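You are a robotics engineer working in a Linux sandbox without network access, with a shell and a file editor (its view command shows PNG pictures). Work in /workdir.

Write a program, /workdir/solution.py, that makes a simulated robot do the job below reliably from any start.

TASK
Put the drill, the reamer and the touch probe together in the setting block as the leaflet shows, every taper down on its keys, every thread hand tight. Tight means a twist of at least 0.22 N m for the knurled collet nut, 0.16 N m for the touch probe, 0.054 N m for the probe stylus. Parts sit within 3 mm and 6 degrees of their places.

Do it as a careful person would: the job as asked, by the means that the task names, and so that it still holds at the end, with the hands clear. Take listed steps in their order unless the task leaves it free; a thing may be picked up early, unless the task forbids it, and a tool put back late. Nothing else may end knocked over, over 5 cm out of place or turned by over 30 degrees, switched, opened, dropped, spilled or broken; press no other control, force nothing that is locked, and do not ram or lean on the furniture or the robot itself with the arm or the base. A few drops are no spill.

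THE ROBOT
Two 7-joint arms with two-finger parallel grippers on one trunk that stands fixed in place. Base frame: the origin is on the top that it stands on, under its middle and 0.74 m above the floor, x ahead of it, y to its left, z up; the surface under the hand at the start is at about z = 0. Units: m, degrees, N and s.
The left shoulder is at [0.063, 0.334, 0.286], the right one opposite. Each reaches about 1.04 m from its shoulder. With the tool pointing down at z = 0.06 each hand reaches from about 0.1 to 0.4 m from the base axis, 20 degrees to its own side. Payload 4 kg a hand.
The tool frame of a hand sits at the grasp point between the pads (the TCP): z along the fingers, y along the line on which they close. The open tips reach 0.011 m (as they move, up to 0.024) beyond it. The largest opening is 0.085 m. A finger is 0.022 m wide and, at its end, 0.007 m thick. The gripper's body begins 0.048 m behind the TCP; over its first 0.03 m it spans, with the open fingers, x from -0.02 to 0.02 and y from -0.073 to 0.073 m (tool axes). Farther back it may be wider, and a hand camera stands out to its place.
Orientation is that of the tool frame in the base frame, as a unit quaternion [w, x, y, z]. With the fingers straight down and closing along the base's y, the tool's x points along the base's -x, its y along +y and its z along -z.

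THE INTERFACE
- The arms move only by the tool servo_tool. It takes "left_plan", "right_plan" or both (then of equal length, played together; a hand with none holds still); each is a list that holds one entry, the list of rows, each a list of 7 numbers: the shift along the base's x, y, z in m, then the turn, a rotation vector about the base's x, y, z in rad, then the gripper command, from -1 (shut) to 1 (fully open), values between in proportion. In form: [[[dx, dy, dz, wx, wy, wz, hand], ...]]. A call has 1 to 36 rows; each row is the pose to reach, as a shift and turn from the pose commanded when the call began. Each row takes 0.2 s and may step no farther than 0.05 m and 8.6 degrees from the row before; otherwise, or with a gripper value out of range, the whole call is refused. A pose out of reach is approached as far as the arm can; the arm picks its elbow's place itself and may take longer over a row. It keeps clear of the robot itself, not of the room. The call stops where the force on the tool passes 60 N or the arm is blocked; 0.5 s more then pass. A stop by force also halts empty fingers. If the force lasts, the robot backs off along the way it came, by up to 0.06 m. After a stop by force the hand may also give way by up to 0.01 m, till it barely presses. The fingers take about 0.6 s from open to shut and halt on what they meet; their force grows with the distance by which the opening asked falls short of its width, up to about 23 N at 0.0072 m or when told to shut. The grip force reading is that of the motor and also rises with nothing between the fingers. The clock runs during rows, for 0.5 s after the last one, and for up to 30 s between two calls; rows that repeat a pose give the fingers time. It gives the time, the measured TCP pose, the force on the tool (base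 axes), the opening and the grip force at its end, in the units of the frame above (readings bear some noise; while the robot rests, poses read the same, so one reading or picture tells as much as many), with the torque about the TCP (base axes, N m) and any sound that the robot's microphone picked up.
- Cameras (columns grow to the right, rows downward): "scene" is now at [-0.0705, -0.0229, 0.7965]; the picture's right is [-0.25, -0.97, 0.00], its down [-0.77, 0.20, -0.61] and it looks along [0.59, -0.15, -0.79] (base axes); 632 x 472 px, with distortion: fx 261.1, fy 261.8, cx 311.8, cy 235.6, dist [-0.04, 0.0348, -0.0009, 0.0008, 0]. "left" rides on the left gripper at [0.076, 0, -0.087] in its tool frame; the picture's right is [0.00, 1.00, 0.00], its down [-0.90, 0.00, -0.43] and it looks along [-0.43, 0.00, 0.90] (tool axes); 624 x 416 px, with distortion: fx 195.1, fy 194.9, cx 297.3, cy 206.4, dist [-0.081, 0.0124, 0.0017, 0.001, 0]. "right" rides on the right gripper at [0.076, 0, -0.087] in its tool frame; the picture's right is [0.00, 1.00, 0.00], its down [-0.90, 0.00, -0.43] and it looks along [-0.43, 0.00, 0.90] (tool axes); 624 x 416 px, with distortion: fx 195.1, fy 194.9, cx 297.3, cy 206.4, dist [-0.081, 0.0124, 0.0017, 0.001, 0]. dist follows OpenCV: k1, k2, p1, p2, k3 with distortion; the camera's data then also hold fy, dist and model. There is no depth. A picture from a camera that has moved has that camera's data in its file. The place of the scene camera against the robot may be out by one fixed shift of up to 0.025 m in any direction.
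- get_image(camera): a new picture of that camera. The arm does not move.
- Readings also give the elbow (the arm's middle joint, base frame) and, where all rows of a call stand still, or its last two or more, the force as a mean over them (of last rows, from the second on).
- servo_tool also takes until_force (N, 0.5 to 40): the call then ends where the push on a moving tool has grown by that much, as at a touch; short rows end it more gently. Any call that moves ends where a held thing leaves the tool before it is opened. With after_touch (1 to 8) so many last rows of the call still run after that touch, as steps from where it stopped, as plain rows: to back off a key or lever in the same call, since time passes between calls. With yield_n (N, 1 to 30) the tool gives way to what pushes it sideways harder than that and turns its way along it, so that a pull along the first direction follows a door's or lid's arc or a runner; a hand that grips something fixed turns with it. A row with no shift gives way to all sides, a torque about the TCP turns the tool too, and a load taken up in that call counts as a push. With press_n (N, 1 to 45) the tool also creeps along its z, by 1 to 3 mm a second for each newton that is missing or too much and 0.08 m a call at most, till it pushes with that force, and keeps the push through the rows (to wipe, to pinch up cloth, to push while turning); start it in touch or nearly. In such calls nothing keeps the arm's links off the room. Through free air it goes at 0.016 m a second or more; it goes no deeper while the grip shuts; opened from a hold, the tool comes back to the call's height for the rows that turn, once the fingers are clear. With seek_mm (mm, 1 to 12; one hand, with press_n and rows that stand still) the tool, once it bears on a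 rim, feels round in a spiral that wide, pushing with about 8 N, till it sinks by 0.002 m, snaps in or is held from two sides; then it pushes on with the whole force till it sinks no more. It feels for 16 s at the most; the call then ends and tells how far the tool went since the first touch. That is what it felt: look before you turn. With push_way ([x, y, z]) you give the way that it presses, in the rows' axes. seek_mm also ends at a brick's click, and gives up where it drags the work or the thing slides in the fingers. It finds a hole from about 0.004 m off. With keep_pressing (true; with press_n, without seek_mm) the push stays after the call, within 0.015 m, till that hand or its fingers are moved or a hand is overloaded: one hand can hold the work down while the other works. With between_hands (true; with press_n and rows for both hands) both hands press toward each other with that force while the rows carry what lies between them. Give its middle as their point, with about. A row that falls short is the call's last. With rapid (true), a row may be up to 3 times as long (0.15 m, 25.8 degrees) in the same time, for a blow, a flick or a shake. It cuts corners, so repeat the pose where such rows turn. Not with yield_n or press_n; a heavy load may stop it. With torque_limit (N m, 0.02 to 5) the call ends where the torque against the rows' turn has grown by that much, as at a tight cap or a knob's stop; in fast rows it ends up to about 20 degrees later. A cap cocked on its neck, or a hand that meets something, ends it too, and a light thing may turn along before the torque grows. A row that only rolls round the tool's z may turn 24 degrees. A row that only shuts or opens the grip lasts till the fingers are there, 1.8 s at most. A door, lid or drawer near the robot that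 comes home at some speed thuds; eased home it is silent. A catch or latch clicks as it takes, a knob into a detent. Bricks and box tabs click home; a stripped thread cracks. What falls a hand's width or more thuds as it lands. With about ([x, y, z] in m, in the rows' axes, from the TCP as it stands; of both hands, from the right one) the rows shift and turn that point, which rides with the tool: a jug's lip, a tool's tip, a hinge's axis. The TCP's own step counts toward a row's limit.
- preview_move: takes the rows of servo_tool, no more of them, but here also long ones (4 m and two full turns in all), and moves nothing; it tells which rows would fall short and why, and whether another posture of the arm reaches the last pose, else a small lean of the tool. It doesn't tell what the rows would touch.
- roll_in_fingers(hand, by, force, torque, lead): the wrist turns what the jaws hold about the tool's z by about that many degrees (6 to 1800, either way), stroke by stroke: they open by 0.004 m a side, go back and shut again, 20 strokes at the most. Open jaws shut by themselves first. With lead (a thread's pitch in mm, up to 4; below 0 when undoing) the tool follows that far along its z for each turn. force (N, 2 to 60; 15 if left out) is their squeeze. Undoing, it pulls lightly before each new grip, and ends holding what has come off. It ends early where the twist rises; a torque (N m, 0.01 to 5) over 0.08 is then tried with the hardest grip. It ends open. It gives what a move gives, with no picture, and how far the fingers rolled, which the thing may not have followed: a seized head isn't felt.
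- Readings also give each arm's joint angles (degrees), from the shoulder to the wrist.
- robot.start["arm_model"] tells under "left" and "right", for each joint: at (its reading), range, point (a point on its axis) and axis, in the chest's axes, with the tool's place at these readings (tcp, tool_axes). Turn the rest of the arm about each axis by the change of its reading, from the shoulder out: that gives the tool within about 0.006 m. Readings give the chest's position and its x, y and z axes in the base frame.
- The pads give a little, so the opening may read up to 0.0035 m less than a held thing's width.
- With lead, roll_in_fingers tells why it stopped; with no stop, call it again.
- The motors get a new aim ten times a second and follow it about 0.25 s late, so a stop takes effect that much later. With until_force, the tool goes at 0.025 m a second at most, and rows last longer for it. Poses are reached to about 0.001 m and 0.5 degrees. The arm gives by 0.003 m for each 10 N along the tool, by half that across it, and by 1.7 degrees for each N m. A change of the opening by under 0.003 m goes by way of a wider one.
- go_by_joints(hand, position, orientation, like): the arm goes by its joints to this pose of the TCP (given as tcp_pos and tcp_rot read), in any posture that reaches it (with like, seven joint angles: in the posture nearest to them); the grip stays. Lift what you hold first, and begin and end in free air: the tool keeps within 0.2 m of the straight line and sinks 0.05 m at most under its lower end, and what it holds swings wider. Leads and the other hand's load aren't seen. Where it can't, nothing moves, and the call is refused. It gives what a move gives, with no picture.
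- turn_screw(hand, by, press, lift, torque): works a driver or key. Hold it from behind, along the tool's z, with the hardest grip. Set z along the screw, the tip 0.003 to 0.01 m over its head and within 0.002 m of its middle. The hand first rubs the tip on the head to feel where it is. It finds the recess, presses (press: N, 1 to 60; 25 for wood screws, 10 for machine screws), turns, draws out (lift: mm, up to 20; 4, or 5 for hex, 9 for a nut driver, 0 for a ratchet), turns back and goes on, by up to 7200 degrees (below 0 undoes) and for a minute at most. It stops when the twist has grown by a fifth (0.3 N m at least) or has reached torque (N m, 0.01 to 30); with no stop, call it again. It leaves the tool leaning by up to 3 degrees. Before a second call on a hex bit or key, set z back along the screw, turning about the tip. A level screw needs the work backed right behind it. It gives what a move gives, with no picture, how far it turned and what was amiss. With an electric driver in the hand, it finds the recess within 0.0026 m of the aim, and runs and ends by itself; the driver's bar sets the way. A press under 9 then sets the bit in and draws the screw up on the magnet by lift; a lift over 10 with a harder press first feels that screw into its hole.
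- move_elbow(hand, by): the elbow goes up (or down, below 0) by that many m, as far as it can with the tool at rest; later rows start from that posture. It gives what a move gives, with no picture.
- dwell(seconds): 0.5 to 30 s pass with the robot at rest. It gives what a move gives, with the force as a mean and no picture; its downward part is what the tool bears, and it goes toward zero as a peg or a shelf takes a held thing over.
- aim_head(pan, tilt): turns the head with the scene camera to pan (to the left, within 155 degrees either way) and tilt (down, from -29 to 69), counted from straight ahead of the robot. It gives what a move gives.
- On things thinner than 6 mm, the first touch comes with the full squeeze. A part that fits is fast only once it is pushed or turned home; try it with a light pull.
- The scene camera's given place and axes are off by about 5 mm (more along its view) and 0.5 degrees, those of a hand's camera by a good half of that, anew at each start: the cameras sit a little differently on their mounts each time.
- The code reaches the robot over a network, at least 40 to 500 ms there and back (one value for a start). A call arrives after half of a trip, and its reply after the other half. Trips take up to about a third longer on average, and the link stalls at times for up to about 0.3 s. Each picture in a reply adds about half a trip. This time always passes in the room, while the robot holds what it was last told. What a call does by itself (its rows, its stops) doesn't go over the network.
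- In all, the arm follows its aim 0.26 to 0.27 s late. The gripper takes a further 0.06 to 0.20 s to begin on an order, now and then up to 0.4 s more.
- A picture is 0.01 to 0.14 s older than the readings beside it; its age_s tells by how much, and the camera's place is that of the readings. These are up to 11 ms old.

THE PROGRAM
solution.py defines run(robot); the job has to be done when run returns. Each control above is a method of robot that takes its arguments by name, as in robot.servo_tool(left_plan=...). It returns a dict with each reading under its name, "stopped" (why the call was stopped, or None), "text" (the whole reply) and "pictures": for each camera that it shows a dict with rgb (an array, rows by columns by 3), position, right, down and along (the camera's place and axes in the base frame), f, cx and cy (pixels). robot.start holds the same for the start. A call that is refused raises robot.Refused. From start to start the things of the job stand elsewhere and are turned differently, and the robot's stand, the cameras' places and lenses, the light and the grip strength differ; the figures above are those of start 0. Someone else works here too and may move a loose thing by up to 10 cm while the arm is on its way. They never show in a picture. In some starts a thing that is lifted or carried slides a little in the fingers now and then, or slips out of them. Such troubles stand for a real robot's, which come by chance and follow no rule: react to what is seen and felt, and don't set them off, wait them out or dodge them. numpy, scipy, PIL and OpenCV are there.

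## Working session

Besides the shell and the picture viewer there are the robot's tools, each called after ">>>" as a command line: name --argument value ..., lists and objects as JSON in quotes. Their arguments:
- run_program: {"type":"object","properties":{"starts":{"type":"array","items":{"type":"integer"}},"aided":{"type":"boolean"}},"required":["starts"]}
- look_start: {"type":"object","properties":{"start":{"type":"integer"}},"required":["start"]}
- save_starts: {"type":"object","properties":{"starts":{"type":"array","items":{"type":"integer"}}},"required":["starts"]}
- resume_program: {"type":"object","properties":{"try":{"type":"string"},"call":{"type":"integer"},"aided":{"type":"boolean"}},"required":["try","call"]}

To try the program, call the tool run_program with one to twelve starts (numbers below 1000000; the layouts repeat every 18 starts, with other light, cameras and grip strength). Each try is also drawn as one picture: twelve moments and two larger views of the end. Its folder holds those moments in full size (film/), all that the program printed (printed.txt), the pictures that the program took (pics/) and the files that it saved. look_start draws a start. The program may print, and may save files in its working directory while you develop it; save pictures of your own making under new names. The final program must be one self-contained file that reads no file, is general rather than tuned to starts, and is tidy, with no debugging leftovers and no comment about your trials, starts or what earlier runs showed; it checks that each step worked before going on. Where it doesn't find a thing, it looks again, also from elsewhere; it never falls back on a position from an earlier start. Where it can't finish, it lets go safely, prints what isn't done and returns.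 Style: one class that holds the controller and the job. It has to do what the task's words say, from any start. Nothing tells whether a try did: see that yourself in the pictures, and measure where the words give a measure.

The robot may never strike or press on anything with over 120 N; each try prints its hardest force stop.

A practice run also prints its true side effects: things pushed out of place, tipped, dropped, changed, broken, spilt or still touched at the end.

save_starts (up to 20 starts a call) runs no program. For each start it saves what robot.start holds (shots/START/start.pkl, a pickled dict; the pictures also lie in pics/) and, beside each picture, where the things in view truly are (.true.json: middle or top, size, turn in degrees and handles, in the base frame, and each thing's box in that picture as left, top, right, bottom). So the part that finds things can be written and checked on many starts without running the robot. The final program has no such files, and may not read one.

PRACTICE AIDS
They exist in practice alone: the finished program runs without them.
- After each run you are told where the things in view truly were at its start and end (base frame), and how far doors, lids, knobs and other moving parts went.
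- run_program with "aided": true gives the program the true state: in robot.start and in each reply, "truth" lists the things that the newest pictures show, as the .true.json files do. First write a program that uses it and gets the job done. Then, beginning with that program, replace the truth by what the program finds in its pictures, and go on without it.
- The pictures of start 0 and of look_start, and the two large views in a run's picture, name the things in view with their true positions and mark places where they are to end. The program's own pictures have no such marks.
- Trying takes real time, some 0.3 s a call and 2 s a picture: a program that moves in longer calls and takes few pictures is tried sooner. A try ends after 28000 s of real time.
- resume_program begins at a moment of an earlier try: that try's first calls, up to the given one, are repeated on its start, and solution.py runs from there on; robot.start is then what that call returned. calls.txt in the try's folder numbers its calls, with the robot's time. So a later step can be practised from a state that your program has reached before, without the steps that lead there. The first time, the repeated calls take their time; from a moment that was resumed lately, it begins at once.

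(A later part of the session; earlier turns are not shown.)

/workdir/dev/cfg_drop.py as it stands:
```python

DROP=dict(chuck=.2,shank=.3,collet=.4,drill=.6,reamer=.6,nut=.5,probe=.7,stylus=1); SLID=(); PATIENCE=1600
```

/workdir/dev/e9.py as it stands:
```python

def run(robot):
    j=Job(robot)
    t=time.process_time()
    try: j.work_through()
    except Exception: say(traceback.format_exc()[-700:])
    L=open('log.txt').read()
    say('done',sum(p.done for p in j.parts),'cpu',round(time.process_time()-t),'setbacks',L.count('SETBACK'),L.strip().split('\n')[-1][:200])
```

```bash
cd /workdir/dev; cat c_motion.py; cat dbg.py inj.py
```

```text
Setback = RuntimeError


class Job:
    """The controller and the job."""

    def __init__(self, robot):
        self.robot = robot
        self.state = dict(robot.start)
        chest = np.array(self.state["chest position"])
        self.arms = {h: make_arm(self.state["arm_model"][h], chest) for h in HANDS}
        self.opening = {h: FULL_OPENING for h in HANDS}
        self.held = {h: None for h in HANDS}
        self.random = np.random.default_rng(0)
        self.fixtures = {}
        self.walls = []
        self.unknown = []
        self.parts = [Thing(kind=kind, pos=None, axis=UP, last=None, socket=None, grip=None, tight=False, done=False,
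                            tries=0, rolled=0, askew=False) for step in STEPS for kind, _ in step]
        self.letdowns = []
        self.parked = set()
        self.visited = {h: [self.joints(h)] for h in HANDS}
        self.dead_ends = {h: [] for h in HANDS}
        self.trunk = [rod((0, 0, 0), (0, 0, 0.065), 0.052), box((-0.045, 0, 0.075), np.eye(3), (0.12, 0.028, 0.018)),
                      rod((-0.03, 0, 0.09), (-0.16, 0, 0.8), 0.03), rod((-0.16, 0, 0.72), (-0.16, 0, 1.0), 0.13)]
        self.mounts = {camera: np.zeros(6) for camera in (*HANDS, "scene")}
        self.places = {}
        self.active = HANDS[0]
        self.work = np.array([0.3, 0, 0])

    # ------------------------------------------------------------ readings and plain moves

    def call(self, name, **arguments):
        reply = getattr(self.robot, name)(**arguments)
        self.state.update(reply)
        return reply

    def pose(self, hand):
        w, x, y, z = self.state[hand + "_tcp_rot"]
        return np.array(self.state[hand + "_tcp_pos"]), Rotation.from_quat([x, y, z, w]).as_matrix()

    def joints(self, hand):
        return np.radians(self.state[hand + "_joint angles"])

    def gap(self, hand):
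        return self.state[hand + "_opening"]

    def play(self, hand, rows, **options):
        """Plays rows of (shift, turn) with the present grip."""
        grip = float(np.clip(2 * self.opening[hand] / FULL_OPENING - 1, -1, 1))
        plan = [[*map(float, shift), *map(float, twist), grip] for shift, twist in rows]
        return self.call("servo_tool", **{hand + "_plan": [plan]}, **options)

    def shift(self, hand, by, twist=np.zeros(3), step=0.03, turn_step=7.0, rest=0, **options):
        count = int(np.clip(np.ceil(max(norm(by) / step, np.degrees(norm(twist)) / turn_step)), 1, 36 - rest))
        shares = [min(1, (i + 1) / count) for i in range(count + rest)]
        return self.play(hand, [(s * by, s * twist) for s in shares], **options)

    def line(self, hand, pos, rot=None, **options):
        here, facing = self.pose(hand)
        return self.shift(hand, pos - here, np.zeros(3) if rot is None else to_rotvec(rot @ facing.T), **options)

    def fingers(self, hand, opening):
        self.opening[hand] = min(opening, FULL_OPENING)
        return self.shift(hand, np.zeros(3), rest=1)

    # ------------------------------------------------------------ room for the arms

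    def fixed(self, without=()):
        return [solid for name, group in self.fixtures.items() if name not in without for solid in group]

    def things(self, without=()):
        """The solids on the bench."""
        solids = self.fixed(without)
        for part in self.parts:
            if part.pos is not None and not any(part is p for p in (*without, *self.held.values())):
                solids += part_solids(part)
        return solids

    def feet(self, radius):
        return [rod(at_height(arm.shoulder, 0), arm.shoulder, radius) for arm in self.arms.values()]

    def carried(self, hand):
        """What the hand holds, as spheres in the tool frame."""
        part = self.held[hand]
        return np.zeros((0, 4)) if part is None else part_spheres(part.kind, part.grip.pos, part.grip.axis)

    def arm_solids(self, hand):
        points, _, pos, rot = forward(self.arms[hand], self.joints(hand))
        solids = [rod(at_height(points[0], 0), at_height(points[0], 0.34), 0.055)]
        for a, b, radius in ((points[1], points[3], 0.056), (points[3], points[5], 0.05)):
            solids.append(rod(a - radius * unit(b - a), b + radius * unit(b - a), radius))
        solids.append(rod(points[5], points[6], 0.046))
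        solids.append(box(pos + rot @ (0.02, 0, -0.125), rot, (0.08, 0.05, 0.045)))
        solids.append(box(pos + rot @ (0, 0, -0.04), rot, (0.022, 0.075, 0.064)))
        for *centre, radius in placed(self.carried(hand), pos, rot):
            solids.append(box(centre, np.eye(3), (radius, radius, radius)))
        return solids

    def room(self, hand, q, solids, opening=None, load=None, alone=False):
        """How much room (m) the arm has in each posture, beyond its links' allowances; alone: the other arm will make way."""
        points, _, pos, rot = forward(self.arms[hand], q)
        tool = hand_spheres(self.gap(hand) if opening is None else opening)
        tool = placed(np.concatenate([tool, self.carried(hand) if load is None else load]), pos, rot)
        links, solids = link_spheres(points), solids + self.unknown
        robot = self.trunk + self.arm_solids(OTHER[hand])[:1 if alone and OTHER[hand] not in self.parked else None]
        foot = self.arms[hand].shoulder
        own = [rod(at_height(foot, 0), at_height(foot, 0.34), 0.055)]
        upper = tool[..., :, None, :3] - links[..., None, :8, :3]
        gaps = [clearance(tool, solids + self.walls), (tool[..., 2] - tool[..., 3]).min(-1) + 0.001,
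                clearance(tool, robot[:2] + own) - 0.008, clearance(tool, robot[2:]) - 0.02,
                (norm(upper) - tool[..., 3:] - 0.056).min((-1, -2)) - 0.015,
                clearance(links[..., 2:, :], solids) - 0.012, (links[..., 2] - links[..., 3]).min(-1) - 0.015,
                clearance(links, robot + self.walls, 0.09) - 0.022, clearance(links[..., 11:, :], own) - 0.01]
        return np.min(gaps, 0)

    def awkwardness(self, hand, q):
        """A cost for postures near the ends of the joints, near a straight wrist or with the elbow out."""
        arm = self.arms[hand]
        points = forward(arm, q)[0]
        line = unit(points[..., 5, :] - arm.shoulder)
        lean = np.sum((points[..., 3, :] - arm.shoulder) * unit(np.cross(UP, line)), -1)
        ends = np.maximum(1 - limit_room(arm, q) / np.radians([30, 20, 60, 12, 60, 20, 35]), 0)
        return 2 * np.sum(ends ** 2, -1) + 12 * lean ** 2

    def track(self, hand, q, poses):
        """Follows tool poses from postures q; returns the postures on the way and which starts get through."""
        arm, way, good = self.arms[hand], [], True
        for pos, rot in poses:
            q, error = refine(arm, q, pos, rot, 2)
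            good = good & (error < 0.0015) & (limit_room(arm, q).min(-1) > np.radians(3))
            way.append(q)
        return np.stack(way, -2), good

    def solutions(self, hand, pos, rot, swivels=(-50, -25, 0, 25, 50)):
        """Joint angles for many tool poses: the angles, and the index of the pose that each belongs to."""
        arm = self.arms[hand]
        q = postures(arm, pos, rot, np.array(swivels, float))
        index = np.repeat(np.arange(len(pos)), q.shape[1])
        q = q.reshape(-1, 7)
        keep = limit_room(arm, q).min(-1) > 0
        q, error = refine(arm, q[keep], pos[index[keep]], rot[index[keep]], 3)
        good = (error < 0.001) & (limit_room(arm, q).min(-1) > np.radians(4))
        return q[good], index[keep][good]

    def choose(self, hand, chains, costs, solids, least=0.002, start=None, **body):
        """Picks the best of several chains of tool poses, each (pos (n, 3), rot (n, 3, 3)) of one length.

        Returns its cost, its index and the postures at its first and last pose, or None."""
        if not len(chains):
            return None
        pos, rot = np.array([c[0] for c in chains]), np.array([c[1] for c in chains])
        start = self.joints(hand) if start is None else start
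        q, index = self.solutions(hand, pos[:, 0], rot[:, 0])
        near, error = refine(self.arms[hand], np.tile(start, (len(pos), 1)), pos[:, 0], rot[:, 0], 8)
        q, index = np.concatenate([q, near[error < 0.001]]), np.concatenate([index, np.flatnonzero(error < 0.001)])
        if not len(q):
            return None
        way, good = self.track(hand, q, [(pos[index, i], rot[index, i]) for i in range(pos.shape[1])])
        way, index = way[good], index[good]
        cost = np.asarray(costs)[index] + self.awkwardness(hand, way).max(-1)
        cost += 0.3 * np.abs(way[:, 0] - start).max(-1) + 0.05 * np.abs(way[:, 0] - start).sum(-1)
        cost += sum(3 * ramp(effort(way[:, 0], end), 1.2, 0.5) for end in self.dead_ends[hand][-6:])
        order = np.argsort(cost)[:480]
        for first in range(0, len(order), 40):
            some = order[first:first + 40]
            free = self.room(hand, way[some], solids, **body).min(-1) > least
            if free.any():
                best = some[np.argmax(free)]
                return Thing(cost=cost[best], index=index[best], first=way[best, 0], last=way[best, -1])
        return None

    # ------------------------------------------------------------ free moves

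    def route(self, hand, goal, solids):
        """Postures that lead to the goal with room to spare, joined by straight runs of the joints; none if it finds no way.

        Ways grow from both ends, first upward and then at random, till two of them can be joined."""
        def free(a, b):
            """The share of each run from postures a to postures b that comes before anything is too near."""
            shares = (1 - np.cos(np.linspace(0, np.pi, int(effort(a, b).max() / 0.045) + 5))) / 2
            q = a + np.multiply.outer(shares, b - a)
            away = norm(forward(arm, q)[2][..., None, :] - end_pos)
            need = np.minimum(margin, (np.minimum(end_room, 0.01) - 0.002 + 5 * margin * away).min(-1))
            return shares[np.cumprod(self.room(hand, q[1:], solids) >= need[1:], 0).sum(0)]

        def grow(ways, first):
            tips = np.array([way[-1] for way in ways])
            if first:
                roots, rises = np.zeros(4, int), np.outer((0.04, 0.09, 0.16, 0.25), UP)
                aims = refine(arm, tips[roots], forward(arm, tips)[2] + rises, forward(arm, tips[roots])[3])[0]
            else:
                aims = ends[0] + self.random.uniform(-0.3, 1.3, (10, 7)) * (ends[1] - ends[0]) + self.random.normal(0, 0.45, (10, 7))
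                aims = np.concatenate([aims, self.random.permutation(self.visited[hand][-8:])[:2]])
                some = self.random.integers(len(tips), size=8)
                roots = np.concatenate([effort(tips, aims[:, None]).argmin(1), some])
                _, _, pos, rot = forward(arm, tips[some])
                pos = pos + self.random.normal(0, 0.06, (8, 3)) + 0.04 * UP
                aims = np.concatenate([aims, refine(arm, tips[some], pos, from_rotvec(self.random.normal(0, 0.2, (8, 3))) @ rot)[0]])
            steps = np.clip(aims, arm.limits[:, 0] + 0.08, arm.limits[:, 1] - 0.08) - tips[roots]
            steps *= np.minimum(1, 1.1 / (effort(0, steps) + 1e-6))[:, None]
            shares = free(tips[roots], tips[roots] + steps)
            ways += [ways[root] + [tips[root] + (1 if share == 1 else 0.7 * share) * step]
                     for root, share, step in zip(roots, shares, steps) if share * effort(0, step) > 0.06]

        def detours(ways):
            """A cost for ways with many turns, and for those that carry a part high."""
            heights = forward(arm, [way[-1] for way in ways])[2][:, 2]
            return 0.1 * np.array([len(way) for way in ways]) + 3 * heights * (self.held[hand] is not None)

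        arm, ends = self.arms[hand], np.array([self.joints(hand), goal])
        end_room, end_pos = self.room(hand, ends, solids), forward(arm, ends)[2]
        out, back, tried = [[ends[0]]], [[goal]], set()
        for attempt in range(70):
            margin = 0.02 if attempt < 8 else 0.008
            cost = effort(np.array([way[-1] for way in out])[:, None], np.array([way[-1] for way in back]))
            cost += np.add.outer(detours(out), detours(back))
            for pair in tried:
                cost[pair] = np.inf
            for _ in range(min(8, cost.size - len(tried))):
                a, b = np.unravel_index(cost.argmin(), cost.shape)
                if free(out[a][-1], back[b][-1]) == 1:
                    way, short = out[a] + back[b][::-1], []
                    while len(way) > 1:
                        way = way[next((i for i in range(len(way) - 1, 1, -1) if free(way[0], way[i]) == 1), 1):]
                        short.append(way[0])
                    return short
                tried.add((a, b))
                cost[a] += 0.3
                cost[:, b] += 0.3
                cost[a, b] = np.inf
            grow(out, attempt == 0)
            grow(back, attempt == 0)
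        self.dead_ends[hand].append(goal)
        print("   no way", hand, np.degrees(ends).round(), end_room)  # DEBUG
        return []

    def run_joints(self, hand, goal):
        """One straight run of the joints: as tool rows where the arm follows by itself, else by its joints."""
        arm, start = self.arms[hand], self.joints(hand)
        fine = np.linspace(start, goal, 60)
        _, _, arc, rot = forward(arm, fine)
        pace = max(norm(np.diff(arc, axis=0)).max() / 0.038, np.abs(fine[1] - fine[0]).max() / 0.16,
                   norm(to_rotvec(rot[1:] @ np.swapaxes(rot[:-1], 1, 2))).max() / 0.13)
        count = int(np.ceil(59 * pace)) + 1
        _, _, pos, rot = forward(arm, np.linspace(start, goal, count + 1)[1:])
        way, good = self.track(hand, start, zip(pos, rot))
        here, facing = self.pose(hand)
        twists = to_rotvec(rot @ facing.T)
        if (count < 35 and good and np.abs(way[-1] - goal).max() < 0.25 and limit_room(arm, way).min() > 0.15
                and norm(twists).max() < 2.8 and norm(np.diff(twists, axis=0, prepend=[np.zeros(3)])).max() < 0.149):
            rows = list(zip(pos - here, twists))
            self.unhindered(hand, self.play(hand, rows + rows[-1:]))
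            if np.abs(self.joints(hand) - goal).max() < 0.3 and norm(self.pose(hand)[0] - pos[-1]) < 0.008:
                return
        elif (norm(arc - np.linspace(arc[0], arc[-1], 60)).max() > 0.13
              or arc[:, 2].min() < arc[[0, -1], 2].min() - 0.03):
            self.run_joints(hand, (start + goal) / 2)
            self.run_joints(hand, goal)
            return
        x, y, z, w = map(float, Rotation.from_matrix(rot[-1]).as_quat())
        try:
            self.unhindered(hand, self.call("go_by_joints", hand=hand, position=pos[-1].tolist(),
                                            orientation=[w, x, y, z], like=np.degrees(goal).tolist()))
        except self.robot.Refused as refusal:
            if np.abs(goal - self.joints(hand)).max() < 0.4:
                raise Setback(f"the {hand} arm refuses: {refusal}") from None
            self.run_joints(hand, (self.joints(hand) + goal) / 2)
            self.run_joints(hand, goal)

    def unhindered(self, hand, reply):
        if reply["stopped"]:
            raise Setback(f"the {hand} arm stopped: {reply['stopped']}")

    def try_travel(self, hand, goal):
        way = self.route(hand, goal, self.things())
        for posture in way:
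            self.parked.discard(hand)
            self.visited[hand].append(self.joints(hand))
            self.run_joints(hand, posture)
        return bool(way)

    def travel(self, hand, goal):
        if not self.try_travel(hand, goal):
            raise Setback(f"the {hand} arm finds no way")

    def raised(self, hand):
        """A posture with the arm standing up over its own foot."""
        arm, start = self.arms[hand], self.joints(hand)
        q = np.radians([(base, lean, 0, bend, 0, wrist, np.clip(np.degrees(start[6]), -140, 140))
                        for base in range(-150, 151, 15) for lean in (-12, 0) for bend, wrist in ((25, 30), (40, 70))])
        points, _, pos, _ = forward(arm, q)
        nearest = np.minimum(norm(pos[:, :2] - self.work[:2]), norm(points[:, 5, :2] - self.work[:2]))
        cost = 0.5 * np.abs(q - start).max(-1) - nearest - 2 * pos[:, 2] - 3 * np.minimum(norm(pos[:, :2]), 0.4)
        cost += 9 * ramp(self.room(hand, q, self.things()), 0.038, 0)
        return q[np.argmin(cost)]

    def park(self, hand):
        if hand not in self.parked:
            self.travel(hand, self.raised(hand))
            self.parked.add(hand)


import pickle, time, traceback
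np.set_printoptions(precision=4, suppress=True, linewidth=200)
import builtins
say = builtins.print
def print(*a, **k):
    with open('log.txt', 'a') as f: builtins.print(*a, file=f)
_call = Job.call
def _logged(self, name, **k):
    try:
        r = _call(self, name, **k)
    except Exception as e:
        print('   !!', name, str(e)[:200]); raise
    self.ncall = getattr(self, 'ncall', 0) + 1
    h = k.get('hand') or ('left' if 'left_plan' in k else 'right' if 'right_plan' in k else None)
    if h:
        opts = {a: (round(b,3) if isinstance(b,float) else b) for a, b in k.items() if not a.endswith('_plan') and a not in ('hand', 'position', 'orientation', 'like')}
        extra = {a: (b[:150] if isinstance(b,str) else b) for a, b in r.items() if not a.startswith(('left_', 'right_', 'chest', 'head', 'left j', 'right j')) and a not in ('text', 't', 'pictures', 'truth') and b is not None}
        rows = k.get(h + '_plan')
        what = f"{len(rows[0])}r {np.round(np.array(rows[0][-1][:3])*1000,1).tolist()} {np.degrees(norm(np.array(rows[0][-1][3:6]))):.0f}d" if rows else name
        print(f"   #{self.ncall} t{r['t']} {h[0]} {what} {opts or ''} -> {np.round(np.array(r[h+'_tcp_pos'])*1000,1).tolist()} F{r[h+'_force']} Mz{r[h+'_moment'][2]} o{r[h+'_opening']*1000:.1f} {extra or ''}".replace(', ',','), flush=True)
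    return r
Job.call = _logged

_view_of = Job.view_of
def _dump(self, camera, picture):  # DUMP
    self.nview = getattr(self, 'nview', 0) + 1
    pickle.dump((picture, {k: v for k, v in self.state.items() if k != 'pictures'}, camera, dict(mounts=dict(self.mounts), places=dict(self.places), parts=self.parts, held=self.held, opening=self.opening, active=self.active)), open(f'v{self.nview:03d}.pkl', 'wb'))
    print(f'   view {self.nview} {camera}')
    return _view_of(self, camera, picture)
Job.view_of = _dump

_NAMES={'chuck':'collet chuck','shank':'probe shank','collet':'collet','nut':'knurled collet nut','probe':'touch probe','drill':'twist drill','reamer':'reamer','stylus':'probe stylus'}
def _miss(self,part,pos=None,axis=None,rot=np.eye(3)):
    pos=part.pos if pos is None else pos; axis=part.axis if axis is None else axis
    m=pos+middle_of(part.kind)*axis
    ts=[t for t in self.state.get('truth',[]) if t['name']==_NAMES[part.kind]]
    if not ts: return f'at {(m*1000).round(1).tolist()} tilt {angle_between(axis,UP):.0f}'
    t=min(ts,key=lambda t:norm(m-t['centre']))
    return f"err {((m-t['centre'])@rot*1000).round(1).tolist()} tilt {angle_between(axis,UP):.0f}/{t['tilt']}"
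Job.miss=_miss

def _inspect(self, hand):
    part, view = self.held[hand], self.snap(hand)
    (tcp, rot), (pos, axis) = self.pose(hand), self.carry_pose(hand)
    print("   in hand", part.kind, part.grip.tilt, round(getattr(part.grip,'cost',0), 1), "believed", self.miss(part, pos, axis, rot))
Job.inspect_grip=_inspect

_rng=np.random.default_rng()
_run_joints=Job.run_joints
def _dropping(self,hand,goal):
    part=self.held[hand]
    if part is not None and not hasattr(part,'dropped'): part.dropped=_rng.random()>DROP.get(part.kind,0)
    if part is not None and not part.dropped and _rng.random()<0.7:
        part.dropped=1
        arm,start=self.arms[hand],self.joints(hand); mid=start+_rng.uniform(0.1,0.85)*(goal-start)
        _run_joints(self,hand,mid)
        v=unit(forward(arm,mid+0.02*(goal-start))[2]-forward(arm,mid)[2])
        print('INJECT drop',part.kind,self.carry_pose(hand)[0].round(3),self.carry_pose(hand)[1].round(2))
        self.opening[hand]=part.grip.width+0.012
        self.shift(hand,0.04*v,step=0.014); self.fingers(hand,0)
        raise Setback('injected')
    _run_joints(self,hand,goal)
Job.run_joints=_dropping
_lift=Job.lift
def _sliding(self,hand):
    _lift(self,hand); part=self.held[hand]
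    if not hasattr(part,'dropped'): part.dropped=_rng.random()>DROP.get(part.kind,0)
    if not part.dropped and _rng.random()<0.25:
        part.dropped=1; self.shift(hand,-_rng.uniform(0,0.04)*UP); print('INJECT drop in lift',part.kind)
        self.opening[hand]=part.grip.width+0.012; self.shift(hand,0.03*UP,step=0.01); self.fingers(hand,0)
        raise Setback('injected')
    if part.kind in SLID and not getattr(part,'slid',0):
        part.slid=1; up=unit(UP@self.pose(hand)[1]*(1,0,1)); d=_rng.uniform(0.002,0.007)*up
        if _rng.random()<0.5: d=d+np.cross(up,Y)*_rng.uniform(0.0015,0.004)*_rng.choice([-1,1])
        part.grip.pos=part.grip.pos+d; print('INJECT slide',part.kind,d)
Job.lift=_sliding
```

```bash
cd /workdir/dev; ./build.sh dbg.py inj.py cfg_drop.py e9.py; ls ../runs 2>/dev/null; ls -d /workdir/*/ ; ls /workdir/dev/runs 2>/dev/null| tail -9; cat story.sh; cat brief.sh; df -h /workdir | tail -1; free -m
```

```text
002_start4
003_start4
004_start8
006_start8
007_start8
008_start0
008_start1
008_start2
008_start3
008_start4
008_start5
009_start8
010_start8
011_start8
012_start8
013_start8
014_start8
015_start0
015_start4
015_start7
015_start9
016_start0
016_start4
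016_start7
016_start9
017_start1
017_start10
017_start11
017_start2
017_start3
017_start5
017_start6
017_start8
018_start1
018_start9
019_start12
019_start13
019_start14
019_start15
020_start14
020_start15
020_start16
020_start17
021_start0
021_start13
021_start14
021_start5
022_start1
022_start2
022_start3
022_start4
023_start10
023_start6
023_start7
023_start9
024_start11
024_start15
024_start16
024_start17
025_start1
025_start11
025_start15
025_start2
026_start108
026_start116
026_start119
026_start120
026_start121
026_start122
026_start123
026_start125
027_start126
027_start127
027_start129
027_start134
027_start137
027_start139
027_start140
027_start142
028_start1
028_start11
028_start13
028_start14
028_start17
028_start4
028_start5
028_start8
/workdir/dev/
/workdir/pics/
/workdir/runs/
/workdir/shots/
/workdir/start0/
/workdir/view/
#!/bin/bash
# story.sh RUN: only the passes round trouble
./brief.sh $1 $2 $3 | sed -E 's/meas [a-z]+ -?0\.[01][0-9]* [^;]*;/m;/g' | tr '@' '\n' | awk '/INJECT|!|found/{n=3} n>0{n--; printf "@%s",$0; next} {printf "."}' | sed -E 's/! injected ;//g; s/ err / /g; s/INJECT //g; s/-0([],])/0\1/g'; echo
#!/bin/bash
# brief.sh RUN [from] [to]: short story of a run
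awk -v a=${2:-0} -v b=${3:-1e9} '/^== /{t=$2} t>=a && t<=b' /workdir/runs/$1/log.txt | grep -v '^   #' | grep '^== \|SETBACK\|INJECT\|found\|plan \|observed\|measured\|!!\|Error' | sed -E 's/^ +//; s/stopped.*the held thing left.*/SLIP/; s/^== ([0-9]+)\.[0-9] [0-9]+/@\1/; s/\.[0-9]([],])/\1/g; s/, /,/g; s/plan_//; s/ tilt / /; s/observed/obs/; s/measured/meas/; s/SETBACK/!/' | cut -c1-110 | uniq | tr '\n' ';'; echo
/dev/vda        252G  9.7G   72G  12% /
               total        used        free      shared  buff/cache   available
Mem:            3984         366        3528          13         335        3618
Swap:              0           0           0
```

```bash
cd /workdir/dev; cat f_sight.py
```

```text
    def use(self, hand):
        """Makes room for one hand to work."""
        self.park(OTHER[hand])
        self.active = hand

    # ------------------------------------------------------------ taking pictures

    def view_of(self, camera, picture):
        view = make_view(picture)
        view.camera = camera
        mount(view, self.mounts[camera])
        robot = self.trunk[:3]
        for hand in HANDS:
            solids = self.arm_solids(hand)
            robot = robot + (solids[:3] + gripper_solids(*self.pose(hand), self.gap(hand)) if hand == camera else solids)
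        view.hidden = cover(view, robot)
        paint(view, self.work, self.things())
        return view

    def snap(self, camera):
        return self.view_of(camera, self.call("get_image", camera=camera)["pictures"][camera])

    def look(self, hand, point, distance, slant, others=(), without=()):
        """Takes a picture of a point, at a slant and from another side than other views; a list of it, or empty."""
        rot = attitudes((0, 20, 35, 50))
        rays = rot @ unit(np.array([-0.15, 0, 1]))
        beams = point - rays[:, None] * np.linspace(0.02, distance, 16)[:, None]
        gap = clearance(np.pad(beams, ((0, 0), (0, 0), (0, 1))), self.things(without) + self.trunk)
        cost = 5 * ramp(gap, 0.02, 0) + np.abs(angle_between(rays, -UP) - slant) / 15
        cost += self.random.uniform(0, 0.3, len(cost))
        for view in others:
            cost += 3 * ramp(angle_between(rays, point - view.eye), 50, 10) + (1 + rot[:, :, 1] @ view.axes[0]) / 2
        for far in distance * np.array([1, 1.15, 1.5]):
            chains = [(p[None], r[None]) for p, r in zip(point - far * rays - rot @ CAMERA, rot)]
            best = self.choose(hand, chains, cost, self.things(), 0.015)
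            if best and self.try_travel(hand, best.first):
                return [self.snap(hand)]
        return []

    def survey(self, hand, grid, need, count, height):
        """Takes the pictures from a height that show most of the places in need of it; lessens that need."""
        views = []
        spots = ground_grid(self.work, self.places["block"][1], 0.6, 0.4, 0.1).reshape(-1, 3) + height * UP
        spots[:, :2] += self.random.uniform(-0.03, 0.03, 2)
        rot = np.array([turn(UP, yaw) @ DOWN for yaw in range(0, 360, 45)] * len(spots))
        eyes = np.repeat(spots, 8, 0)
        local = np.einsum("nij,nmi->nmj", rot, grid - eyes[:, None])
        ahead, aside = -local[..., 0] / local[..., 2], np.abs(local[..., 1]) / local[..., 2]
        shown = ramp(ahead, -0.36, -0.25) * ramp(ahead, 0.65, 0.5) * ramp(aside, 1.35, 0.7)
        taken = np.zeros(len(eyes))
        for _ in range(count):
            gain = shown @ need
            cost = taken - 8 * gain / max(gain.max(), 1e-6)
            some = np.argsort(cost)[:400]
            chains = [(p[None], r[None]) for p, r in zip(eyes[some] - rot[some] @ CAMERA, rot[some])]
            best = self.choose(hand, chains, cost[some], self.things(), 0.012)
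            if best is None:
                break
            index = some[best.index]
            taken += 3 * ramp(norm(eyes - eyes[index]), 0.2, 0)
            if self.try_travel(hand, best.first):
                views.append(self.snap(hand))
                clear = np.float32((1 - views[-1].hidden) * (1 - cover(views[-1], self.screens(), 0)))
                need *= 1 - 0.6 * shown[index] * seen_at(views[-1], clear, grid + 0.02 * UP)
        return views

    # ------------------------------------------------------------ the block and the things round it

    def put(self, name, values):
        """Notes where a fixture stands."""
        pos, rot = at_height(values, 0), spin(UP, values[2])
        self.places[name] = pos, rot
        self.fixtures[name] = fixture_solids(name, pos, rot)
        if name == "block":
            self.work = pos
            self.walls = [box(pos + rot @ (0, WALL + 0.5 - proud, 3 + low), rot, (3, 0.5, 3))
                          for proud, low in ((0.002, 0), (0.028, 0.1))]

    def place(self, name):
        pos, rot = self.places[name]
        return np.array([pos[0], pos[1], np.arctan2(rot[1, 0], rot[0, 0])])

    def socket(self, index, height):
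        return self.work + SOCKETS[index] * self.places["block"][1][:, 0] + height * UP

    def spot(self, views, colour, height, reach):
        """Places on the bench, and which of them are within a reach of where a colour shows at a height."""
        grid = ground_grid(self.work, np.eye(3), 0.8, 0.8, 0.004)
        seen = np.max([seen_at(view, colour_map(view, colour), grid + height * UP) for view in views], 0)
        return grid[::3, ::3], ndimage.maximum_filter(seen, int(reach / 0.002) | 1)[::3, ::3] > 0.4

    def find_block(self, views):
        """Looks for the block anywhere; its back is where the pegboard shows."""
        unmask(views, [])
        grid, keys = self.spot(views, ORANGE, 0.084, 0.11)
        plate = self.spot(views, TEAL, 0.012, 0.024)[1]
        values, score = max((find_fixture("block", [view], grid[keys & plate], np.radians(np.arange(0, 180, 7.5)))
                             for view in views), key=lambda fit: fit[1])
        print("block", score)  # DEBUG
        if score < 0.3:
            return False
        pos, rot = at_height(values, 0), spin(UP, values[2])
        wall = ground_grid(pos + 0.25 * UP, rot[:, [0, 2]], 0.5, 0.12, 0.04)
        sides = [sum(seen_at(view, colour_map(view, TEAL), wall + side * WALL * rot[:, 1]).mean() for view in views)
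                 for side in (1, -1)]
        if max(sides) < 0.1 + 2 * min(sides):
            return False
        self.put("block", values + (0, 0, np.pi * np.argmax(sides)))
        return True

    def find_fixtures(self, views, reach=None, lead=-1.0):
        """Finds the carrier, the leaflet and the board: anywhere, or near where they were if they fit better by a lead."""
        for name, turns in (("carrier", 90), ("leaflet", 45), ("board", 90)):
            unmask(views, [s for other in self.places if other != name for s in self.fixtures[other][1:]])
            pos, rot = self.places["block"]
            grid, yaw = ground_grid(pos, rot, 0.65, 0.36, 0.018), self.place("block")[2]
            if reach is not None and name in self.places:
                grid, yaw, turns = ground_grid(*self.places[name], reach, reach, 0.018), self.place(name)[2], 30
            values, score = find_fixture(name, views, grid.reshape(-1, 3), yaw + np.radians(np.arange(-turns, turns, 10)))
            print(name, values, score)  # DEBUG
            before = fixture_score(name, views, self.place(name)[None], 1)[0] if name in self.places else 0
            if score > max(0.42, before + lead):
                self.put(name, values)

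    def calibrate(self, views):
        """Finds how the hand cameras really sit on their mounts, from where they show the sockets and the cups."""
        def landmarks(values):
            return [(kind, at_height(place, 0) + spin(UP, place[2]) @ offset)
                    for name, place in zip(names, values[12:].reshape(-1, 3)) for kind, offset in LANDMARKS[name]]

        def misses(values):
            points, out = landmarks(values), [values[:12] / np.tile(np.repeat([0.003, 0.005], 3), 2) * 0.3]
            for view, index, pixel in marks:
                mount(view, values[:12].reshape(2, 6)[HANDS.index(view.camera)])
                out.append(project(view, points[index][1])[0] - pixel)
            return np.concatenate(out + [(values[12:] - start[12:]) * 5])

        names = [name for name in LANDMARKS if name in self.places]
        values = start = np.concatenate([self.mounts[hand] for hand in HANDS] + [self.place(name) for name in names])
        unmask(views, self.fixtures.get("leaflet", []))
        for spread, levels in ((0.004, (2, 1, 1, 0, 0, 0, 0)), (0.0015, (1, 0, 0, 0, 0, 0))):
            marks = []
            for view, (index, (kind, top)) in product(views, enumerate(landmarks(values))):
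                foot, distance = at_height(top, 0), norm(view.eye - top)
                if distance < 0.5 and in_sight(kind, view, foot, UP) > 0.85:
                    foot = fit_part(kind, [view], foot, UP, shifts((X, Y), spread), levels)[0]
                    if judge(kind, [view], foot, UP, 0.01) > 0.12:
                        marks.append((view, index, project(view, at_height(foot, top[2]))[0]))
            values = least_squares(misses, values, loss="soft_l1", f_scale=0.4, x_scale=0.003).x
            print("calibration", len(marks), np.sqrt(np.mean(misses(values) ** 2)), values[:12] * 1000)  # DEBUG
            self.mounts.update(zip(HANDS, values[:12].reshape(2, 6)))
            for view in views:
                mount(view, self.mounts[view.camera])
        if len(marks) < 6:
            raise Setback("the sockets were not seen well enough")
        for name, place in zip(names, values[12:].reshape(-1, 3)):
            self.put(name, place)

    def explore(self):
        """Finds the block and all things round it, and sets the cameras right."""
        views = [self.snap(camera) for camera in ("scene", *HANDS)]
        for pan in (0, -35, 35, -70, 70, None):
            if self.find_block(views):
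                break
            if pan is None:
                raise Setback("the setting block was not found")
            self.call("aim_head", pan=pan, tilt=50)
            views.append(self.snap("scene"))
        pos, rot = self.places["block"]
        self.unknown = [box(pos + 0.135 * UP, rot, (1.5, 1.5, 0.135))]
        for hand in HANDS:
            self.shift(hand, max(0, 0.33 - self.pose(hand)[0][2]) * UP)
        grid = ground_grid(pos, rot, 0.55, 0.34, 0.05).reshape(-1, 3)
        need = 1 + 2 * ramp(norm(grid - pos), 0.3, 0.1)
        views = [view for view in views if view.camera in HANDS]
        for hand in sorted(HANDS, key=lambda hand: norm(self.pose(hand)[0] - pos)):
            self.use(hand)
            for _ in range(3):
                if len(self.places) < 4:
                    views += self.survey(hand, grid, need, 2, 0.4)
                    unmask(views, [])
                    near = ground_grid(pos, rot, 0.05, 0.04, 0.01).reshape(-1, 3)
                    self.put("block", find_fixture("block", views, near, self.place("block")[2:])[0])
                    self.find_fixtures(views)
            if "leaflet" in self.places:
                self.unknown = []
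                views += self.survey(hand, grid, need, 4, 0.29)
                close = self.look(hand, self.socket(1, 0.08), 0.19, 15, [], ["block"])
                views += close + self.look(hand, self.socket(1, 0.08), 0.19, 15, close, ["block"])
        self.unknown = []
        self.calibrate(views)
        self.find_fixtures(views, 0.036)
        self.find_parts(views, self.work, 0.55, 0.33)

    # ------------------------------------------------------------ finding the parts

    def plates(self):
        return [self.fixtures[name][0] for name in self.places if name != "leaflet"]

    def ground(self, points):
        """The height of the bench or of the plate that lies on it."""
        height = np.zeros(np.shape(points)[:-1])
        for _, centre, rot, half in self.plates():
            height = np.maximum(height, 2 * half[2] * (np.abs((points - centre) @ rot) < half)[..., :2].all(-1))
        return height

    def resting(self, kind, middles, axes):
        """The height of the middle of a part that rests on the bench or on the plates."""
        steps, heights = section(kind)[0] - middle_of(kind), []
        for some in np.array_split(np.c_[middles, axes][:, None], len(axes) // 4000 + 1):
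            heights.append((self.ground(some[..., :3] + steps[:, None] * some[..., 3:]) + sags(kind, some[:, 0, 3:])).max(-1))
        return np.concatenate(heights)

    def fit_loose(self, kind, views, pos, axis, levels):
        """Refines the pose of a part that stands or lies about; it most likely rests in one of its usual ways."""
        def unlikely(p, a):
            middles = p + middle_of(kind) * a
            air, over = middles[:, 2] - sags(kind, a).max(-1), middles[:, 2] - self.resting(kind, middles, a)
            lean = np.abs(np.degrees(np.arcsin(a[:, 2:])) - RESTS[kind]).min(-1)
            return 40 * np.maximum(-air, 0) + weight * (ramp(np.minimum(air, np.abs(over)), 0, 0.002) + ramp(lean, 1, 4))

        if upright(axis):
            return fit_part(kind, views, pos, axis, shifts((X, Y), 0.002), levels)
        weight = 0.03 if clearance(part_spheres(kind, pos, axis), self.fixed()) > 0.005 else 0.008
        return fit_part(kind, views, pos, axis, shifts((X, Y, UP), 0.002) + leans(across(axis), 0.05), levels, unlikely)

    def screens(self, without=()):
        """What may hide a part: all that stands up from the bench."""
        plates = self.plates()
        return [solid for solid in self.things(without) if not any(solid is plate for plate in plates)]

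    def focus(self, views, without=()):
        """Masks all that is known in the views, but for some parts."""
        unmask(views, self.screens(without), self.plates())

    def belief(self, kind, pos):
        """What the sight of a part counts for at a place; less each time it has come to nothing there or near by."""
        apart = np.array([norm(place - pos) for other, place in self.letdowns if other == kind])
        return 0.82 ** np.sum(apart < 0.025) * 0.93 ** np.sum(apart < 0.15)

    def rest_poses(self, kind, grid):
        """Groups of poses for a part at some places: one for each way it rests, and one where it leans on a plate."""
        for rises in [(rise,) for rise in RESTS[kind]] + [LEANS]:
            axes = np.concatenate([turn(UP, [0] if abs(rise) == 90 else np.arange(0, 360, 12)) @ turn(Y, -rise) @ X
                                   for rise in rises if abs(rise) < 50 or kind in SQUAT or rises != LEANS])
            axis, middles = np.tile(axes, (len(grid), 1)), np.repeat(grid, len(axes), 0)
            if rises == LEANS:
                reach = 0.5 * np.ptp(section(kind)[0]) * unit(axis * (1, 1, 0))
                astride = self.ground(middles + reach) != self.ground(middles - reach)
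                axis, middles = axis[astride], middles[astride]
                middles[:, 2] = sags(kind, axis).max(-1)
            else:
                middles[:, 2] = self.resting(kind, middles, axis)
            if len(axis):
                yield middles - middle_of(kind) * axis, axis

    def search(self, kind, views, middle, half_x, half_y):
        """The best poses for a kind of part that is loose in an area, as (score, position, axis)."""
        def polished(pos, axis, levels):
            pos, axis = self.fit_loose(kind, views, *((pos, axis) if upright(axis) else slide(kind, views, pos, axis)), levels)
            possible = has_room(kind, pos, axis, solids) and (upright(axis) or abs(axis[2]) < 0.992)
            return possible * judge(kind, views, pos, axis) * self.belief(kind, pos), pos, axis

        large = kind in HOLDERS
        solids, found = self.screens() + self.trunk[:1], []
        grid = ground_grid(at_height(middle, 0), self.places["block"][1], half_x, half_y, 0.008 if large else 0.005)
        edges = bustle(views, grid + (self.ground(grid)[..., None] + HULLS[kind][:, 2].max()) * UP)
        grid = grid[(edges > 0.08) & (ndimage.maximum_filter(edges, 5) > 0.14)]
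        grid = grid[clearance(np.c_[grid + 0.028 * UP, np.zeros(len(grid))][:, None], solids) > 0.002]
        grid = grid[(grid - self.work) @ self.places["block"][1][:, 1] < WALL]
        for pos, axis in self.rest_poses(kind, grid):
            scores = merit(part_sums(kind, views, pos, axis, 2 if large else 1, 48), 1, 0.4)
            found += [polished(row[:3], row[3:], (1, 1, 1, 0, 0))
                      for row in peaks(np.c_[pos, axis], scores, (0.02, 0.02, 1, 0.6, 0.6, 0.25), 5)]
        found.sort(key=lambda fit: -fit[0])
        found += [polished(*fit[1:], (1, 1, 1, 0, 0, 0, 0, 0, 0)) for fit in found[:5]]
        return sorted(found, key=lambda fit: -fit[0])

    def find_tools(self, views):
        """Looks for the missing tools in the holes of the board."""
        self.focus(views)
        pos, rot = self.places["board"]
        fits = []
        for part, y in product(self.parts, HOLES):
            if part.pos is None and part.kind in HOLE_FLOORS:
                start, shape = pos + y * rot[:, 1] + HOLE_FLOORS[part.kind] * UP, "sunk " + part.kind
                fit = fit_part(shape, views, start, UP, shifts((X, Y), 0.002), (1, 1, 0, 0, 0, 0))[0]
                fits.append((judge(shape, views, fit, UP) * self.belief(part.kind, fit), part, fit))
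        for score, part, fit in sorted(fits, key=lambda fit: -fit[0]):
            print("   hole", part.kind, round(score, 2), fit)  # DEBUG
            if part.pos is None and score > LEAST[part.kind] and has_room(part.kind, fit, UP, self.screens()):
                part.pos, part.axis = fit, UP

    def find_parts(self, views, middle, half_x, half_y):
        """Looks for the missing parts in an area."""
        if "board" in self.places:
            self.find_tools(views)
        for kind in RESTS:
            missing = [part for part in self.parts if part.kind == kind and part.pos is None]
            if missing:
                self.focus(views)
                for score, pos, axis in self.search(kind, views, middle, half_x, half_y):
                    if missing and score > LEAST[kind] and has_room(kind, pos, axis, self.screens()):
                        part = missing.pop()
                        part.pos, part.axis = pos, axis
                        print("   found", kind, round(score, 2), self.miss(part))  # DEBUG

    def lose(self, part, last):
        part.pos, part.last = None, last
        self.unseat(part)

    def give_up(self, part):
        """Counts a part as missing where it seemed to be."""
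        self.letdowns.append((part.kind, part.pos))
        self.lose(part, part.pos)

    def unseat(self, part):
        part.socket, part.tight, part.done, part.tries, part.rolled = None, False, False, 0, 0

    def loose(self):
        return [part for part in self.parts if part.pos is not None and part.socket is None]

    def sweep(self, middle, half_x, half_y, count, hands, height):
        """Surveys an area, checks the things that should be there and looks for the missing ones."""
        grid, views = ground_grid(at_height(middle, 0), self.places["block"][1], half_x, half_y, 0.05).reshape(-1, 3), []
        need = np.ones(len(grid))
        for hand in hands:
            self.use(hand)
            self.fingers(hand, FULL_OPENING)
            views += self.survey(hand, grid, need, count, height)
        if views:
            self.find_fixtures(views, 0.126, 0.25)
            self.review(views, self.loose())
            self.find_parts(views, middle, half_x, half_y)

    def hunt(self, part, sockets):
        """Looks for a missing part: round where it last was, on some sockets, then all over the bench with both hands."""
        last, part.last = part.last, None
        level, hull = SEATS[part.kind].entered, HULLS[part.kind]
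        self.unknown = [rod(self.socket(s, 0), self.socket(s, level + hull[-1, 1]), hull[:, 2].max()) for s in sockets]
        try:
            if last is not None:
                self.sweep(last, 0.16, 0.16, 4, [self.active], 0.27)
            for half_x, half_y, count in ((0.55, 0.33, 6), (0.8, 0.45, 8)):
                for socket in sockets:
                    if part.pos is None:
                        part.socket, part.pos, part.axis = socket, self.socket(socket, level), UP
                        self.measure(self.active, part)
                if part.pos is None and sockets:
                    self.sweep(self.work, half_x, half_y, count, [self.active, OTHER[self.active]], 0.3)
        finally:
            self.unknown = []
        part.last = None
        if part.pos is None and sockets:
            self.letdowns.clear()

    def shape(self, part):
        in_board = part.kind in HOLE_FLOORS and upright(part.axis) and part.pos is not None and part.pos[2] > 0.002
        return "sunk " + part.kind if in_board or part.socket is not None else part.kind

    def refit(self, part, views):
        """The pose of a loose part after some views, and its score there."""
        self.focus(views, [part])
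        fit = self.fit_loose(self.shape(part), views, part.pos, part.axis, (1, 1, 1, 0, 0, 0, 0, 0, 0))
        return *fit, judge(self.shape(part), views, *fit, 0.4)

    def tell_ends(self, part, views):
        """A drill or a reamer that lies about has much the same outline both ways round; its shank is the plain end."""
        if part.kind in CUTTERS and not upright(part.axis):
            self.focus(views, [part])
            ways = [(part.pos, part.axis), (part.pos + 2 * middle_of(part.kind) * part.axis, -part.axis)]
            print("   ends", [round(streakiness(part.kind, views, *way), 3) for way in ways])  # DEBUG
            part.pos, part.axis = min(ways, key=lambda way: streakiness(part.kind, views, *way))

    def review(self, views, parts):
        """Counts as missing the parts whose places the views show well, but without them."""
        for part in parts:
            self.focus(views, [part])
            if sum(in_sight(self.shape(part), view, part.pos, part.axis) for view in views if norm(view.eye - part.pos) < 0.4) > 1.4:
                score = self.refit(part, views)[2]
                print("   review", part.kind, round(score, 2))  # DEBUG
                if score < 0.7 * LEAST[part.kind]:
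                    self.lose(part, part.pos)

    def observe(self, hand, part):
        """Looks at a loose part from close by and notes its pose; it may have been moved or be lost by then."""
        middle, before = part.pos + middle_of(part.kind) * part.axis, part.axis
        distance, views = 0.19 if part.kind in HOLDERS else 0.17, []
        for _ in range(2):
            views += self.look(hand, middle, distance, 30 if part.kind in HOLE_FLOORS else 22, views, [part])
        if not views:
            self.give_up(part)
            raise Setback(f"the {hand} camera cannot get near the {part.kind}")
        self.review(views, [other for other in self.loose() if other is not part and norm(other.pos - middle) < 0.15])
        pos, axis, score = self.refit(part, views)
        if self.shape(part) == part.kind:
            self.lose(part, middle)
            self.focus(views)
            fits = [(judge(part.kind, views, pos, axis) * self.belief(part.kind, pos), pos, axis)]
            score, pos, axis = max(fits + self.search(part.kind, views, middle, 0.03, 0.03), key=lambda fit: fit[0])
        else:
            score *= self.belief(part.kind, pos)
        part.pos, part.axis = pos, axis
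        self.tell_ends(part, views)
        print("   observed", part.kind, round(score, 2), self.miss(part))  # DEBUG
        if score < LEAST[part.kind]:
            self.give_up(part)
        if any(other.pos is None for other in self.parts):
            self.find_parts(views, middle, 0.13, 0.13)
        there = part.pos is not None and norm(part.pos + middle_of(part.kind) * part.axis - middle) < 0.03
        return views if there and part.axis @ before > 0.7 else []

    def measure(self, hand, part):
        """Looks at a part on its socket and notes how high it stands there, or that it is missing."""
        seat, shape, views = SEATS[part.kind], self.shape(part), []
        stack = [other for other in self.parts if other.socket == part.socket]
        heights = np.arange(seat.home - 0.004, seat.entered + 0.02, 0.0005)
        poses = np.array([self.socket(part.socket, height) for height in heights])
        for _ in range(3):
            views += self.look(hand, poses[0] + (SUNK[part.kind] + 0.016) * UP, 0.16, 50, views, stack + ["block"])
            unmask(views, [])
            scores = merit(part_sums(shape, views, poses, np.tile(UP, (len(poses), 1)), 0, 240, (poses[0], UP)), 0.4, 0.25)
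            best = np.argmax(scores)
            print("   measured", part.kind, round(scores[best], 2), round(heights[best], 4), self.miss(part, poses[best], UP))  # DEBUG
            if len(views) > 1 and best > 2 and scores[best] * self.belief(part.kind, poses[best]) > 0.9 * LEAST[part.kind]:
                part.pos, part.axis = poses[best], UP
                return
        self.lose(part, poses[0])
```

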